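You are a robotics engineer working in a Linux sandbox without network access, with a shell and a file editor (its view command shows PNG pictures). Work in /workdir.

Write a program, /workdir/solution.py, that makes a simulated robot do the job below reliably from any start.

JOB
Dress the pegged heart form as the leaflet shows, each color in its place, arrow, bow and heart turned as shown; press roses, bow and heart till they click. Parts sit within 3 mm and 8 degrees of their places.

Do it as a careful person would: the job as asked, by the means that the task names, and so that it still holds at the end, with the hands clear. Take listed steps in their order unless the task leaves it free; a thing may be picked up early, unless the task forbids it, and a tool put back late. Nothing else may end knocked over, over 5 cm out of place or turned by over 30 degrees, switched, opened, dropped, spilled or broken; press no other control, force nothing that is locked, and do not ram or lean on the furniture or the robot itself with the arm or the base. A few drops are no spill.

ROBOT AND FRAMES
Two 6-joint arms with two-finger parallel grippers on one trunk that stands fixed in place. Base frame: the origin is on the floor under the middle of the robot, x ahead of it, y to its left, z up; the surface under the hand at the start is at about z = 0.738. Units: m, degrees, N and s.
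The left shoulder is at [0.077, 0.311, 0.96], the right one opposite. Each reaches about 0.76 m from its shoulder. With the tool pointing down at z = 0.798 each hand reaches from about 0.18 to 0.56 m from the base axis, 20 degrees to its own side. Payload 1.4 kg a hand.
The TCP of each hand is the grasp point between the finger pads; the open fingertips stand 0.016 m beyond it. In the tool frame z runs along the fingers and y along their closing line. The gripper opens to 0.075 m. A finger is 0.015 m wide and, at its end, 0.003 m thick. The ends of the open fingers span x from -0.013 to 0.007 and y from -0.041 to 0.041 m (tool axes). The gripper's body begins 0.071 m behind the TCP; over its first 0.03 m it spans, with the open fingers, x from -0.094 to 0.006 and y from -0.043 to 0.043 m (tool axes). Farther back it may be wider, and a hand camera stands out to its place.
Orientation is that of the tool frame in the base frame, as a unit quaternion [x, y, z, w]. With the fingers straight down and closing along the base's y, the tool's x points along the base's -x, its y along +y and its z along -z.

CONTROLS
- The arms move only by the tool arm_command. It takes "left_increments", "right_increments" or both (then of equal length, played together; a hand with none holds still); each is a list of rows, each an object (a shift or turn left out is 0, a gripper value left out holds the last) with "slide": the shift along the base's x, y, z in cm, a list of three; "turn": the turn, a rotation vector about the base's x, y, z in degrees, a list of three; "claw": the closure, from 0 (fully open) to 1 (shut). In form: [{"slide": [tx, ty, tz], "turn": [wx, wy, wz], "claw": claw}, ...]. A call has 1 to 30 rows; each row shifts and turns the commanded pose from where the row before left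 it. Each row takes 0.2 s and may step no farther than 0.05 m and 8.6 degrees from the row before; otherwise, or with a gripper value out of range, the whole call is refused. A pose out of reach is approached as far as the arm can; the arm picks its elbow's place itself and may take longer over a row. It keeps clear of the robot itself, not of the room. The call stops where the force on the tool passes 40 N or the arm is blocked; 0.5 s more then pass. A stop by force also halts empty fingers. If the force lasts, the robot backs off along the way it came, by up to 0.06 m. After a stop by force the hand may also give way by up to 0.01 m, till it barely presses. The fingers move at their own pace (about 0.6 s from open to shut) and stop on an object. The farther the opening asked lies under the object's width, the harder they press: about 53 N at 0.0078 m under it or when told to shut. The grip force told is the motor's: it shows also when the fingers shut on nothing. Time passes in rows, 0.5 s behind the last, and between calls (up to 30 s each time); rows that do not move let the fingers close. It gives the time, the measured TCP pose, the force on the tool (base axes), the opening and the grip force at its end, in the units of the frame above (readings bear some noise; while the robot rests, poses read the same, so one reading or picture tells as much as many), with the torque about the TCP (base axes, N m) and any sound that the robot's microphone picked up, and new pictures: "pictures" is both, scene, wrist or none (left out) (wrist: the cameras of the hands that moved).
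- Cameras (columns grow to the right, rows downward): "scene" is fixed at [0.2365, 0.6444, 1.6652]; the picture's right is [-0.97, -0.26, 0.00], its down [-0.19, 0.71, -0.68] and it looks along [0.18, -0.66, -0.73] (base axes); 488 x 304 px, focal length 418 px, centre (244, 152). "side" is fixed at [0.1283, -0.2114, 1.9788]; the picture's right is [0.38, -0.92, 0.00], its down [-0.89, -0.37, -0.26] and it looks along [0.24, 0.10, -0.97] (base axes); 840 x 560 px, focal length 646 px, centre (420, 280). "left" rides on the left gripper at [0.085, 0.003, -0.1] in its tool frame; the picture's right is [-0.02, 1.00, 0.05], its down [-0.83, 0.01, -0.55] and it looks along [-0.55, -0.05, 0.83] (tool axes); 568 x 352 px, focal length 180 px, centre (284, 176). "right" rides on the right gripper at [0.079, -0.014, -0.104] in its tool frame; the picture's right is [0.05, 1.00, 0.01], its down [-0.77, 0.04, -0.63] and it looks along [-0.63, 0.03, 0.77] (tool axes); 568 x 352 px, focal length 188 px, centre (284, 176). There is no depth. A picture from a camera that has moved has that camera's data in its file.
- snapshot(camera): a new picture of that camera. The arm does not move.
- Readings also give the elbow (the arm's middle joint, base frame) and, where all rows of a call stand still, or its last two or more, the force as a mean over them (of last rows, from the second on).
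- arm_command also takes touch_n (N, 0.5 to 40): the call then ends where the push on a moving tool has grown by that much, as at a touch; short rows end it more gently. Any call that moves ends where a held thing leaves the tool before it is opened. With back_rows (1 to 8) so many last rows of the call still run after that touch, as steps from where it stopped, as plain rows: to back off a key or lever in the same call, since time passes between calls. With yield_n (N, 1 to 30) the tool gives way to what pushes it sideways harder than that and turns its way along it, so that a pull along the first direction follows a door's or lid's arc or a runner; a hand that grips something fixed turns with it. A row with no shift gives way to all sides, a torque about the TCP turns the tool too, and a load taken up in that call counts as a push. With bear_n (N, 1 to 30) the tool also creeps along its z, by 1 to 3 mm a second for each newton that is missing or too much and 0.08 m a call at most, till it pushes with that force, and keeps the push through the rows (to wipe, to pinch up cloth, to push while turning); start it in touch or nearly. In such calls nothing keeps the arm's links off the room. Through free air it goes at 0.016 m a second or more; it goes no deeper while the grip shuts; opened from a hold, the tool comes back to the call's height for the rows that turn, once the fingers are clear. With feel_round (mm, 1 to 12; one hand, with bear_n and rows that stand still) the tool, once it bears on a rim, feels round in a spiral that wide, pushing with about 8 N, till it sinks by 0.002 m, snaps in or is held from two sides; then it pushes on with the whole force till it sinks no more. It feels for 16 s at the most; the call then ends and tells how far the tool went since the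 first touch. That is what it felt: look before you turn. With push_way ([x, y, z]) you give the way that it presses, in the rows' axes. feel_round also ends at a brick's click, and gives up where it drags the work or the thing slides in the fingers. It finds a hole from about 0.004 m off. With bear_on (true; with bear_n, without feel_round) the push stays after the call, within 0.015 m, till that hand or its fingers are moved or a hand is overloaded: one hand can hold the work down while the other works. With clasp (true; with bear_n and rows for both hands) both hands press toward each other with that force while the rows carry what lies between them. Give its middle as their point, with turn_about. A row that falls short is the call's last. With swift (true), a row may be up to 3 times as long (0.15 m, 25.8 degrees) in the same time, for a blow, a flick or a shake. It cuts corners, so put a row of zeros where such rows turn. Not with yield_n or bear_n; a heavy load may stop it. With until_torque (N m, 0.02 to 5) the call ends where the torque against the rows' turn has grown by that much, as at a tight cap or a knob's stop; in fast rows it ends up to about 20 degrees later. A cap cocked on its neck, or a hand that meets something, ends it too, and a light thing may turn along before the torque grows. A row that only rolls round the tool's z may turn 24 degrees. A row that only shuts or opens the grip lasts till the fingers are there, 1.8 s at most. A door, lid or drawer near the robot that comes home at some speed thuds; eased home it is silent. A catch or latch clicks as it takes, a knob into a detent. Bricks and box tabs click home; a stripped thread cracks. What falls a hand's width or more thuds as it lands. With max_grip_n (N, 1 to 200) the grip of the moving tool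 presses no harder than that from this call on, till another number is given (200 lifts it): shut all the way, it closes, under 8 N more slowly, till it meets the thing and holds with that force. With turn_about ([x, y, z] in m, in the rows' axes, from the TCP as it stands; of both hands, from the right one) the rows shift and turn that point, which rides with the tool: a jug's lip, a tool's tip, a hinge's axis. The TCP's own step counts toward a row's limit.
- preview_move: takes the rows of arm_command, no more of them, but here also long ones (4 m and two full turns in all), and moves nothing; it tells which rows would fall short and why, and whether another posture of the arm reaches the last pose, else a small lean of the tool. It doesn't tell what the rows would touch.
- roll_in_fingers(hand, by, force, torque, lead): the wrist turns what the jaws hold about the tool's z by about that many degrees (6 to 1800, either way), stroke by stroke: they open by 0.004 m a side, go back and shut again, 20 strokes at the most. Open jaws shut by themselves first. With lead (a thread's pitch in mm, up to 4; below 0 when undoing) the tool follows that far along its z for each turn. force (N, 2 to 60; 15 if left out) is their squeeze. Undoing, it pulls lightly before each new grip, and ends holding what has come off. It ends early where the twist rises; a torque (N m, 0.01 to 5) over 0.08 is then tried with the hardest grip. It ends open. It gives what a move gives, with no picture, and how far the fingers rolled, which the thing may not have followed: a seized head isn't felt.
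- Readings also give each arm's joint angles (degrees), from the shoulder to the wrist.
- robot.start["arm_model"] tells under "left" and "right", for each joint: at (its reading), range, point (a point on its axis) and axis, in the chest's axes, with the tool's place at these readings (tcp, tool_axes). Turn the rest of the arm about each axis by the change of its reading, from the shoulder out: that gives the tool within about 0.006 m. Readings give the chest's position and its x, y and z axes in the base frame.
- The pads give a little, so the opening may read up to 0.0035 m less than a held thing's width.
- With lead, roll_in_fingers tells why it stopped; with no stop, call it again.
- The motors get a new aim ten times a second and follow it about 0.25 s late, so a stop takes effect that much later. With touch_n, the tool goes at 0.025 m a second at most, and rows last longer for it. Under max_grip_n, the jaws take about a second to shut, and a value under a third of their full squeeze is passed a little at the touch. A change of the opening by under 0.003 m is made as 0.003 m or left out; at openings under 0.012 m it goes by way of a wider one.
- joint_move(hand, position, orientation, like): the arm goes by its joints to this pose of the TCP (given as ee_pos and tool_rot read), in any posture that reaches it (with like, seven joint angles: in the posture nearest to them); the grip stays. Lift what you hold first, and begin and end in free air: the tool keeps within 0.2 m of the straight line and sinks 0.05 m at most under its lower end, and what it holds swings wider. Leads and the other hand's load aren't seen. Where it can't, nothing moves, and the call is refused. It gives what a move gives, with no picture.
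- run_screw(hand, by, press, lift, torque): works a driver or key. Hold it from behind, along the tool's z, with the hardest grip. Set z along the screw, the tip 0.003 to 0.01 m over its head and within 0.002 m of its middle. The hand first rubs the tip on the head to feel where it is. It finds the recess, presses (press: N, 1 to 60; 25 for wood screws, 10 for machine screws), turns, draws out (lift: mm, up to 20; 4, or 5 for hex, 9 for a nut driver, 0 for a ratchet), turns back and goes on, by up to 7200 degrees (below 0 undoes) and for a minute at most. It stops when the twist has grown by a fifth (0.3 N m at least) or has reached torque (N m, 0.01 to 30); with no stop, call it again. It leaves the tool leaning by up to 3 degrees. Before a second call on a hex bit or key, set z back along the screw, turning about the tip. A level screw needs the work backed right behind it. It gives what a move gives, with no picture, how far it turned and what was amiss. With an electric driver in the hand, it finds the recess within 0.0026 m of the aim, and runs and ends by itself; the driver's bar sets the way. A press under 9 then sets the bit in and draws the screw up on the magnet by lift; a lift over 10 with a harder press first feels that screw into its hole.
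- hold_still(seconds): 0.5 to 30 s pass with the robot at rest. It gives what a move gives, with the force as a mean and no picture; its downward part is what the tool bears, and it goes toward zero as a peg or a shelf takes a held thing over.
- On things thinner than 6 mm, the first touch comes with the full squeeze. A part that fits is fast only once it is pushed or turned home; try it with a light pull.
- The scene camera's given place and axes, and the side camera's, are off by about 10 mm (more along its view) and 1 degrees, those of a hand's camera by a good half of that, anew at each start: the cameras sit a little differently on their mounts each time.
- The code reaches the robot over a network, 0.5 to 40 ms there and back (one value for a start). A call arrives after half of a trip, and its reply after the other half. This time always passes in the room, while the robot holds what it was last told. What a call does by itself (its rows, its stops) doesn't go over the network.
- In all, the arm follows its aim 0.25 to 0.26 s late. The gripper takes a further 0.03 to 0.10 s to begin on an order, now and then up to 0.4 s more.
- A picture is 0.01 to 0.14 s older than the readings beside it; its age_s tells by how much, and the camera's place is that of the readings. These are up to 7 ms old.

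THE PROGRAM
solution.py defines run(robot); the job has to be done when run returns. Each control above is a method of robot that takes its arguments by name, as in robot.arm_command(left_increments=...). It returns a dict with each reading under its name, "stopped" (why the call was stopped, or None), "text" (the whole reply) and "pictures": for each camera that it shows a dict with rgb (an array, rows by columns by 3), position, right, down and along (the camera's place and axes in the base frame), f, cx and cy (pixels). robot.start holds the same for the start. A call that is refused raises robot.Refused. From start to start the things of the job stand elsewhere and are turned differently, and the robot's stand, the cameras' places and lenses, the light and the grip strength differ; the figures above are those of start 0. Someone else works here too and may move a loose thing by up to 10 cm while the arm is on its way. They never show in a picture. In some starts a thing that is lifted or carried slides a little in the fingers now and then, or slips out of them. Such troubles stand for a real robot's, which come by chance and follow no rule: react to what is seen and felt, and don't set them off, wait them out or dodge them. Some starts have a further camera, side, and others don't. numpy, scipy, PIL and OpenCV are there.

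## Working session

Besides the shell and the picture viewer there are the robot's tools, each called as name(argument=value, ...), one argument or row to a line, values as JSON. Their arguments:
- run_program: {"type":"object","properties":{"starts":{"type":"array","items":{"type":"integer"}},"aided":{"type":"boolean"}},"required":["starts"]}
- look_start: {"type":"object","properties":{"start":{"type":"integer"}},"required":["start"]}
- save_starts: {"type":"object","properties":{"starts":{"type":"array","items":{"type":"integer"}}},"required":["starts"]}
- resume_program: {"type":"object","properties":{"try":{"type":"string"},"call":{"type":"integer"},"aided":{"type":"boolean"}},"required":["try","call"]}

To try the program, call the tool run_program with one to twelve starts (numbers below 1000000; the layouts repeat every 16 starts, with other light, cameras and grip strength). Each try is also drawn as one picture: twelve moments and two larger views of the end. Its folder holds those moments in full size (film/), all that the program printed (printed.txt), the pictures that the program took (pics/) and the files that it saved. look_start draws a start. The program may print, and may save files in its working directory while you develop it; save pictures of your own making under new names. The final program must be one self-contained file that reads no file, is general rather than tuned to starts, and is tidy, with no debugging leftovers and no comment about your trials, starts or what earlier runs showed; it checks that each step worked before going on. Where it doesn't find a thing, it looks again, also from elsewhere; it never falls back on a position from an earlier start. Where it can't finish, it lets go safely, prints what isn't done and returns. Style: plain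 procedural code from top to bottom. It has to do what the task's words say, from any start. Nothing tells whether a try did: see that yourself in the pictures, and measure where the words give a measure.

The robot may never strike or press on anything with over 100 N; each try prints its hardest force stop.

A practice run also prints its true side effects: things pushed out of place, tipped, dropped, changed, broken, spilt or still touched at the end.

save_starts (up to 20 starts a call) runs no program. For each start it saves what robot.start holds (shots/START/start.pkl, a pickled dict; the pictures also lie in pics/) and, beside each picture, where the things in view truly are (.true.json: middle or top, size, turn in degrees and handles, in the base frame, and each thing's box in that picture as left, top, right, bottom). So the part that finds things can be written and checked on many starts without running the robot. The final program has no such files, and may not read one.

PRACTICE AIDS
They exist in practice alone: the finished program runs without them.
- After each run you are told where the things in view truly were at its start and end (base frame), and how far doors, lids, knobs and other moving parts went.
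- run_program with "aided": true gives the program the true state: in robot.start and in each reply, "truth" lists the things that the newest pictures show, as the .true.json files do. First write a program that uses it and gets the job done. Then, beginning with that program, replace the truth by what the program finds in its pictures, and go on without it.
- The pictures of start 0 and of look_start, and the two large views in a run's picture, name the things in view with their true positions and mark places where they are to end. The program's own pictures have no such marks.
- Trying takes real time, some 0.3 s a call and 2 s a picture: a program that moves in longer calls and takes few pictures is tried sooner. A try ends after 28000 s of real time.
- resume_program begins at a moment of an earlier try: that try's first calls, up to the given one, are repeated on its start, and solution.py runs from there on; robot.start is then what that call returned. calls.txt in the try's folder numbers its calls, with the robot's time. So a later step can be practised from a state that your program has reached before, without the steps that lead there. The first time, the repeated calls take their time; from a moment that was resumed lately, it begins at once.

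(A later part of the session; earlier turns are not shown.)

run_program(
  starts=[6024,6025,6026,6027,6028,6029],
  aided=false,
)

```text
start 6024: the program ran to its end; ended at 2010 s after 982 calls; force stops 0; side effects: none; picture: runs/044_start6024/film.png
truly, at the start (base frame, m): pegged heart form middle [0.491, 0.018, 0.767], turned -46.0 degrees; cupid arrow middle [0.651, -0.314, 0.763], turned 42.0 degrees; pop-on rose middle [0.325, 0.244, 0.771], turned 23.0 degrees; pop-on rose middle [0.586, 0.499, 0.762], turned 129.0 degrees; pop-on rose middle [0.191, 0.282, 0.771], turned -170.0 degrees; pop-on rose middle [0.24, 0.217, 0.771], turned -21.0 degrees; pop-on rose middle [0.308, 0.17, 0.771], turned -161.0 degrees; pop-on rose middle [0.267, 0.12, 0.771], turned -36.0 degrees; pop-on rose middle [0.437, 0.274, 0.771], turned 74.0 degrees; pop-on rose middle [0.332, 0.32, 0.771], turned -150.0 degrees; pop-on rose middle [0.322, 0.432, 0.762], turned -146.0 degrees; pop-on rose middle [0.496, 0.413, 0.762], turned -56.0 degrees; pop-on rose middle [0.255, 0.331, 0.771], turned -20.0 degrees; ribbon bow middle [0.661, -0.145, 0.761], turned -80.0 degrees; pop-on heart middle [0.473, -0.213, 0.76], turned -28.0 degrees; wreath project board middle [0.483, 0.021, 0.748], turned -60.0 degrees
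truly, at the end (base frame, m): pegged heart form middle [0.491, 0.018, 0.767], turned -47.0 degrees; cupid arrow middle [0.514, 0.004, 0.783], turned -22.0 degrees; pop-on rose middle [0.574, -0.069, 0.792], turned -23.0 degrees; pop-on rose middle [0.408, 0.106, 0.792], turned 51.0 degrees; pop-on rose middle [0.402, -0.066, 0.792], turned -153.0 degrees; pop-on rose middle [0.403, -0.009, 0.792], turned -21.0 degrees; pop-on rose middle [0.639, 0.014, 0.792], turned 169.0 degrees; pop-on rose middle [0.459, -0.068, 0.792], turned -110.0 degrees; pop-on rose middle [0.494, 0.166, 0.792], turned 74.0 degrees; pop-on rose middle [0.544, 0.139, 0.792], turned -166.0 degrees; pop-on rose middle [0.517, -0.069, 0.792], turned -128.0 degrees; pop-on rose middle [0.615, 0.065, 0.792], turned -120.0 degrees; pop-on rose middle [0.44, 0.153, 0.792], turned 86.0 degrees; ribbon bow middle [0.602, -0.034, 0.792], turned -94.0 degrees; pop-on heart middle [0.473, -0.213, 0.76], turned -28.0 degrees
Trying again: the hand does not get to the bow
Trying again: stopped in row 12 (right hand): the held thing left the tool; the commanded pose is now the measured one
Trying again: no bow in sight
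Trying again: no bow in sight
Trying again: no bow in sight
Trying again: no bow in sight
Trying again: no bow in sight
Trying again: no bow in sight
Trying again: no bow in sight
Not done: bow, heart

start 6025: the program ran to its end; ended at 857 s after 415 calls; force stops 0; side effects: none; picture: runs/044_start6025/film.png
truly, at the start (base frame, m): pegged heart form middle [0.347, -0.33, 0.754], turned -99.0 degrees; cupid arrow middle [0.304, -0.731, 0.746], turned -29.0 degrees; pop-on rose middle [0.431, -0.038, 0.758], turned -77.0 degrees; pop-on rose middle [0.237, -0.109, 0.758], turned -124.0 degrees; pop-on rose middle [0.345, -0.123, 0.758], turned 39.0 degrees; pop-on rose middle [0.528, -0.129, 0.758], turned -122.0 degrees; pop-on rose middle [0.358, 0.118, 0.75], turned -83.0 degrees; pop-on rose middle [0.427, 0.05, 0.758], turned -6.0 degrees; pop-on rose middle [0.251, 0.032, 0.758], turned -141.0 degrees; pop-on rose middle [0.438, -0.155, 0.758], turned -157.0 degrees; pop-on rose middle [0.317, -0.046, 0.758], turned 70.0 degrees; pop-on rose middle [0.535, 0.01, 0.758], turned 45.0 degrees; pop-on rose middle [0.331, 0.051, 0.758], turned 96.0 degrees; ribbon bow middle [0.388, -0.537, 0.748], turned -118.0 degrees; pop-on heart middle [0.306, -0.573, 0.747], turned -85.0 degrees; wreath project board middle [0.348, -0.312, 0.735], turned -98.0 degrees
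truly, at the end (base frame, m): pegged heart form middle [0.346, -0.33, 0.754], turned -99.0 degrees; cupid arrow middle [0.348, -0.356, 0.769], turned -74.0 degrees; pop-on rose middle [0.364, -0.214, 0.778], turned -137.0 degrees; pop-on rose middle [0.228, -0.312, 0.778], turned -120.0 degrees; pop-on rose middle [0.329, -0.446, 0.778], turned -21.0 degrees; pop-on rose middle [0.431, -0.446, 0.778], turned -120.0 degrees; pop-on rose middle [0.273, -0.279, 0.778], turned -83.0 degrees; pop-on rose middle [0.462, -0.244, 0.778], turned -76.0 degrees; pop-on rose middle [0.261, -0.357, 0.778], turned 83.0 degrees; pop-on rose middle [0.456, -0.397, 0.778], turned -129.0 degrees; pop-on rose middle [0.295, -0.402, 0.778], turned -24.0 degrees; pop-on rose middle [0.419, -0.21, 0.778], turned 2.0 degrees; pop-on rose middle [0.471, -0.298, 0.778], turned -36.0 degrees; ribbon bow middle [0.428, -0.344, 0.767], turned -99.0 degrees; pop-on heart middle [0.351, -0.36, 0.778], turned -75.0 degrees; wreath project board middle [0.348, -0.312, 0.735], turned -98.0 degrees
The form is dressed.

start 6026: the program ran to its end; ended at 1252 s after 586 calls; force stops 0; side effects: none; picture: runs/044_start6026/film.png
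truly, at the start (base frame, m): pegged heart form middle [0.374, -0.182, 0.758], turned -67.0 degrees; cupid arrow middle [0.349, -0.509, 0.754], turned -173.0 degrees; pop-on rose middle [0.537, 0.092, 0.753], turned 59.0 degrees; pop-on rose middle [0.52, 0.262, 0.753], turned -67.0 degrees; pop-on rose middle [0.342, 0.014, 0.762], turned 65.0 degrees; pop-on rose middle [0.456, 0.166, 0.762], turned -179.0 degrees; pop-on rose middle [0.425, 0.257, 0.753], turned 62.0 degrees; pop-on rose middle [0.301, 0.099, 0.762], turned -49.0 degrees; pop-on rose middle [0.387, 0.1, 0.762], turned -29.0 degrees; pop-on rose middle [0.182, -0.031, 0.762], turned -85.0 degrees; pop-on rose middle [0.231, 0.081, 0.762], turned -81.0 degrees; pop-on rose middle [0.285, 0.177, 0.762], turned -100.0 degrees; pop-on rose middle [0.269, 0.002, 0.762], turned 72.0 degrees; ribbon bow middle [0.441, -0.411, 0.752], turned -105.0 degrees; pop-on heart middle [0.326, -0.404, 0.751], turned -98.0 degrees; wreath project board middle [0.355, -0.192, 0.739], turned -85.0 degrees
truly, at the end (base frame, m): pegged heart form middle [0.385, -0.208, 0.758], turned -66.0 degrees; cupid arrow middle [0.401, -0.227, 0.773], turned -41.0 degrees; pop-on rose middle [0.28, -0.256, 0.781], turned -1.0 degrees; pop-on rose middle [0.339, -0.104, 0.781], turned -163.0 degrees; pop-on rose middle [0.433, -0.311, 0.781], turned 15.0 degrees; pop-on rose middle [0.299, -0.205, 0.781], turned -9.0 degrees; pop-on rose middle [0.516, -0.257, 0.781], turned -48.0 degrees; pop-on rose middle [0.331, -0.275, 0.781], turned -103.0 degrees; pop-on rose middle [0.381, -0.072, 0.781], turned -81.0 degrees; pop-on rose middle [0.382, -0.294, 0.781], turned -132.0 degrees; pop-on rose middle [0.47, -0.116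, 0.781], turned 151.0 degrees; pop-on rose middle [0.51, -0.204, 0.781], turned -83.0 degrees; ribbon bow middle [0.458, -0.172, 0.771], turned -66.0 degrees; pop-on heart middle [0.405, -0.228, 0.782], turned -42.0 degrees; wreath project board middle [0.355, -0.192, 0.739], turned -85.0 degrees
Trying again: the pink rose sits askew in the fingers
The form is dressed.

start 6027: the program ran to its end; ended at 1155 s after 518 calls; force stops 0; side effects: none; picture: runs/044_start6027/film.png
truly, at the start (base frame, m): pegged heart form middle [0.472, -0.129, 0.766], turned -80.0 degrees; cupid arrow middle [0.588, -0.518, 0.762], turned 165.0 degrees; pop-on rose middle [0.547, 0.093, 0.77], turned -21.0 degrees; pop-on rose middle [0.479, 0.168, 0.77], turned 84.0 degrees; pop-on rose middle [0.372, 0.082, 0.77], turned -87.0 degrees; pop-on rose middle [0.231, 0.131, 0.77], turned -127.0 degrees; pop-on rose middle [0.52, 0.263, 0.77], turned -143.0 degrees; pop-on rose middle [0.413, 0.158, 0.77], turned 78.0 degrees; pop-on rose middle [0.249, 0.276, 0.761], turned 119.0 degrees; pop-on rose middle [0.35, 0.003, 0.77], turned 1.0 degrees; pop-on rose middle [0.582, 0.2, 0.761], turned -102.0 degrees; pop-on rose middle [0.333, 0.245, 0.761], turned -80.0 degrees; pop-on rose middle [0.423, 0.246, 0.77], turned 46.0 degrees; ribbon bow middle [0.592, -0.347, 0.76], turned -96.0 degrees; pop-on heart middle [0.466, -0.412, 0.758], turned 4.0 degrees; wreath project board middle [0.471, -0.146, 0.747], turned -76.0 degrees
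truly, at the end (base frame, m): pegged heart form middle [0.449, -0.143, 0.766], turned -79.0 degrees; cupid arrow middle [0.46, -0.166, 0.781], turned -55.0 degrees; pop-on rose middle [0.33, -0.165, 0.79], turned -51.0 degrees; pop-on rose middle [0.427, -0.026, 0.79], turned 98.0 degrees; pop-on rose middle [0.472, -0.26, 0.79], turned -146.0 degrees; pop-on rose middle [0.377, -0.197, 0.79], turned 113.0 degrees; pop-on rose middle [0.53, -0.022, 0.79], turned -172.0 degrees; pop-on rose middle [0.569, -0.225, 0.79], turned 66.0 degrees; pop-on rose middle [0.362, -0.118, 0.79], turned -50.0 degrees; pop-on rose middle [0.576, -0.17, 0.79], turned 18.0 degrees; pop-on rose middle [0.557, -0.07, 0.79], turned -144.0 degrees; pop-on rose middle [0.424, -0.229, 0.79], turned -166.0 degrees; pop-on rose middle [0.478, -0.004, 0.79], turned 55.0 degrees; ribbon bow middle [0.531, -0.128, 0.78], turned -79.0 degrees; pop-on heart middle [0.464, -0.168, 0.79], turned -56.0 degrees
The form is dressed.

start 6028: the program ran to its end; ended at 1282 s after 599 calls; force stops 0; side effects: none; picture: runs/044_start6028/film.png
truly, at the start (base frame, m): pegged heart form middle [0.391, -0.303, 0.755], turned -97.0 degrees; cupid arrow middle [0.324, -0.658, 0.75], turned -9.0 degrees; pop-on rose middle [0.443, -0.123, 0.759], turned 24.0 degrees; pop-on rose middle [0.496, 0.004, 0.759], turned -156.0 degrees; pop-on rose middle [0.43, 0.154, 0.75], turned -2.0 degrees; pop-on rose middle [0.339, -0.025, 0.759], turned -148.0 degrees; pop-on rose middle [0.451, -0.048, 0.759], turned -149.0 degrees; pop-on rose middle [0.55, 0.109, 0.75], turned 136.0 degrees; pop-on rose middle [0.332, -0.08, 0.759], turned -98.0 degrees; pop-on rose middle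 [0.578, -0.016, 0.759], turned -106.0 degrees; pop-on rose middle [0.619, -0.094, 0.75], turned 130.0 degrees; pop-on rose middle [0.364, 0.06, 0.759], turned -15.0 degrees; pop-on rose middle [0.417, 0.019, 0.759], turned -22.0 degrees; ribbon bow middle [0.401, -0.525, 0.749], turned -123.0 degrees; pop-on heart middle [0.462, -0.593, 0.748], turned -16.0 degrees; wreath project board middle [0.384, -0.297, 0.736], turned -103.0 degrees
truly, at the end (base frame, m): pegged heart form middle [0.39, -0.303, 0.755], turned -97.0 degrees; cupid arrow middle [0.393, -0.327, 0.769], turned -73.0 degrees; pop-on rose middle [0.405, -0.19, 0.778], turned -19.0 degrees; pop-on rose middle [0.376, -0.415, 0.778], turned 143.0 degrees; pop-on rose middle [0.276, -0.288, 0.778], turned 90.0 degrees; pop-on rose middle [0.5, -0.217, 0.778], turned 105.0 degrees; pop-on rose middle [0.475, -0.413, 0.778], turned -167.0 degrees; pop-on rose middle [0.318, -0.255, 0.778], turned 60.0 degrees; pop-on rose middle [0.309, -0.331, 0.778], turned 170.0 degrees; pop-on rose middle [0.342, -0.374, 0.778], turned 165.0 degrees; pop-on rose middle [0.457, -0.185, 0.778], turned 102.0 degrees; pop-on rose middle [0.498, -0.365, 0.778], turned 1.0 degrees; pop-on rose middle [0.51, -0.269, 0.778], turned -133.0 degrees; ribbon bow middle [0.47, -0.313, 0.767], turned -97.0 degrees; pop-on heart middle [0.396, -0.33, 0.778], turned -74.0 degrees; wreath project board middle [0.384, -0.298, 0.736], turned -103.0 degrees
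The form is dressed.

start 6029: the program ran to its end; ended at 1584 s after 697 calls; force stops 0; side effects: none; picture: runs/044_start6029/film.png
truly, at the start (base frame, m): pegged heart form middle [0.301, -0.311, 0.759], turned -119.0 degrees; cupid arrow middle [0.232, -0.738, 0.746], turned -11.0 degrees; pop-on rose middle [0.402, 0.02, 0.763], turned -25.0 degrees; pop-on rose middle [0.455, -0.153, 0.763], turned -161.0 degrees; pop-on rose middle [0.359, 0.121, 0.755], turned 106.0 degrees; pop-on rose middle [0.279, 0.038, 0.763], turned 102.0 degrees; pop-on rose middle [0.523, 0.091, 0.755], turned -87.0 degrees; pop-on rose middle [0.355, -0.13, 0.763], turned 33.0 degrees; pop-on rose middle [0.381, -0.075, 0.763], turned -85.0 degrees; pop-on rose middle [0.289, -0.095, 0.763], turned -118.0 degrees; pop-on rose middle [0.463, -0.07, 0.763], turned 53.0 degrees; pop-on rose middle [0.296, -0.025, 0.763], turned 3.0 degrees; pop-on rose middle [0.229, -0.045, 0.763], turned 2.0 degrees; ribbon bow middle [0.327, -0.554, 0.753], turned -121.0 degrees; pop-on heart middle [0.139, -0.563, 0.752], turned 117.0 degrees; wreath project board middle [0.303, -0.326, 0.74], turned -101.0 degrees
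truly, at the end (base frame, m): pegged heart form middle [0.33, -0.304, 0.759], turned -122.0 degrees; cupid arrow middle [0.322, -0.328, 0.774], turned -97.0 degrees; pop-on rose middle [0.27, -0.402, 0.782], turned -145.0 degrees; pop-on rose middle [0.39, -0.207, 0.782], turned 166.0 degrees; pop-on rose middle [0.231, -0.243, 0.782], turned -164.0 degrees; pop-on rose middle [0.466, -0.272, 0.782], turned -34.0 degrees; pop-on rose middle [0.284, -0.231, 0.782], turned 19.0 degrees; pop-on rose middle [0.244, -0.296, 0.782], turned -75.0 degrees; pop-on rose middle [0.362, -0.441, 0.782], turned -128.0 degrees; pop-on rose middle [0.256, -0.349, 0.782], turned 120.0 degrees; pop-on rose middle [0.402, -0.406, 0.782], turned 46.0 degrees; pop-on rose middle [0.453, -0.323, 0.782], turned 17.0 degrees; pop-on rose middle [0.441, -0.225, 0.782], turned -147.0 degrees; ribbon bow middle [0.396, -0.351, 0.772], turned -122.0 degrees; pop-on heart middle [0.323, -0.333, 0.782], turned -98.0 degrees; wreath project board middle [0.303, -0.325, 0.74], turned -101.0 degrees
The form is dressed.
```

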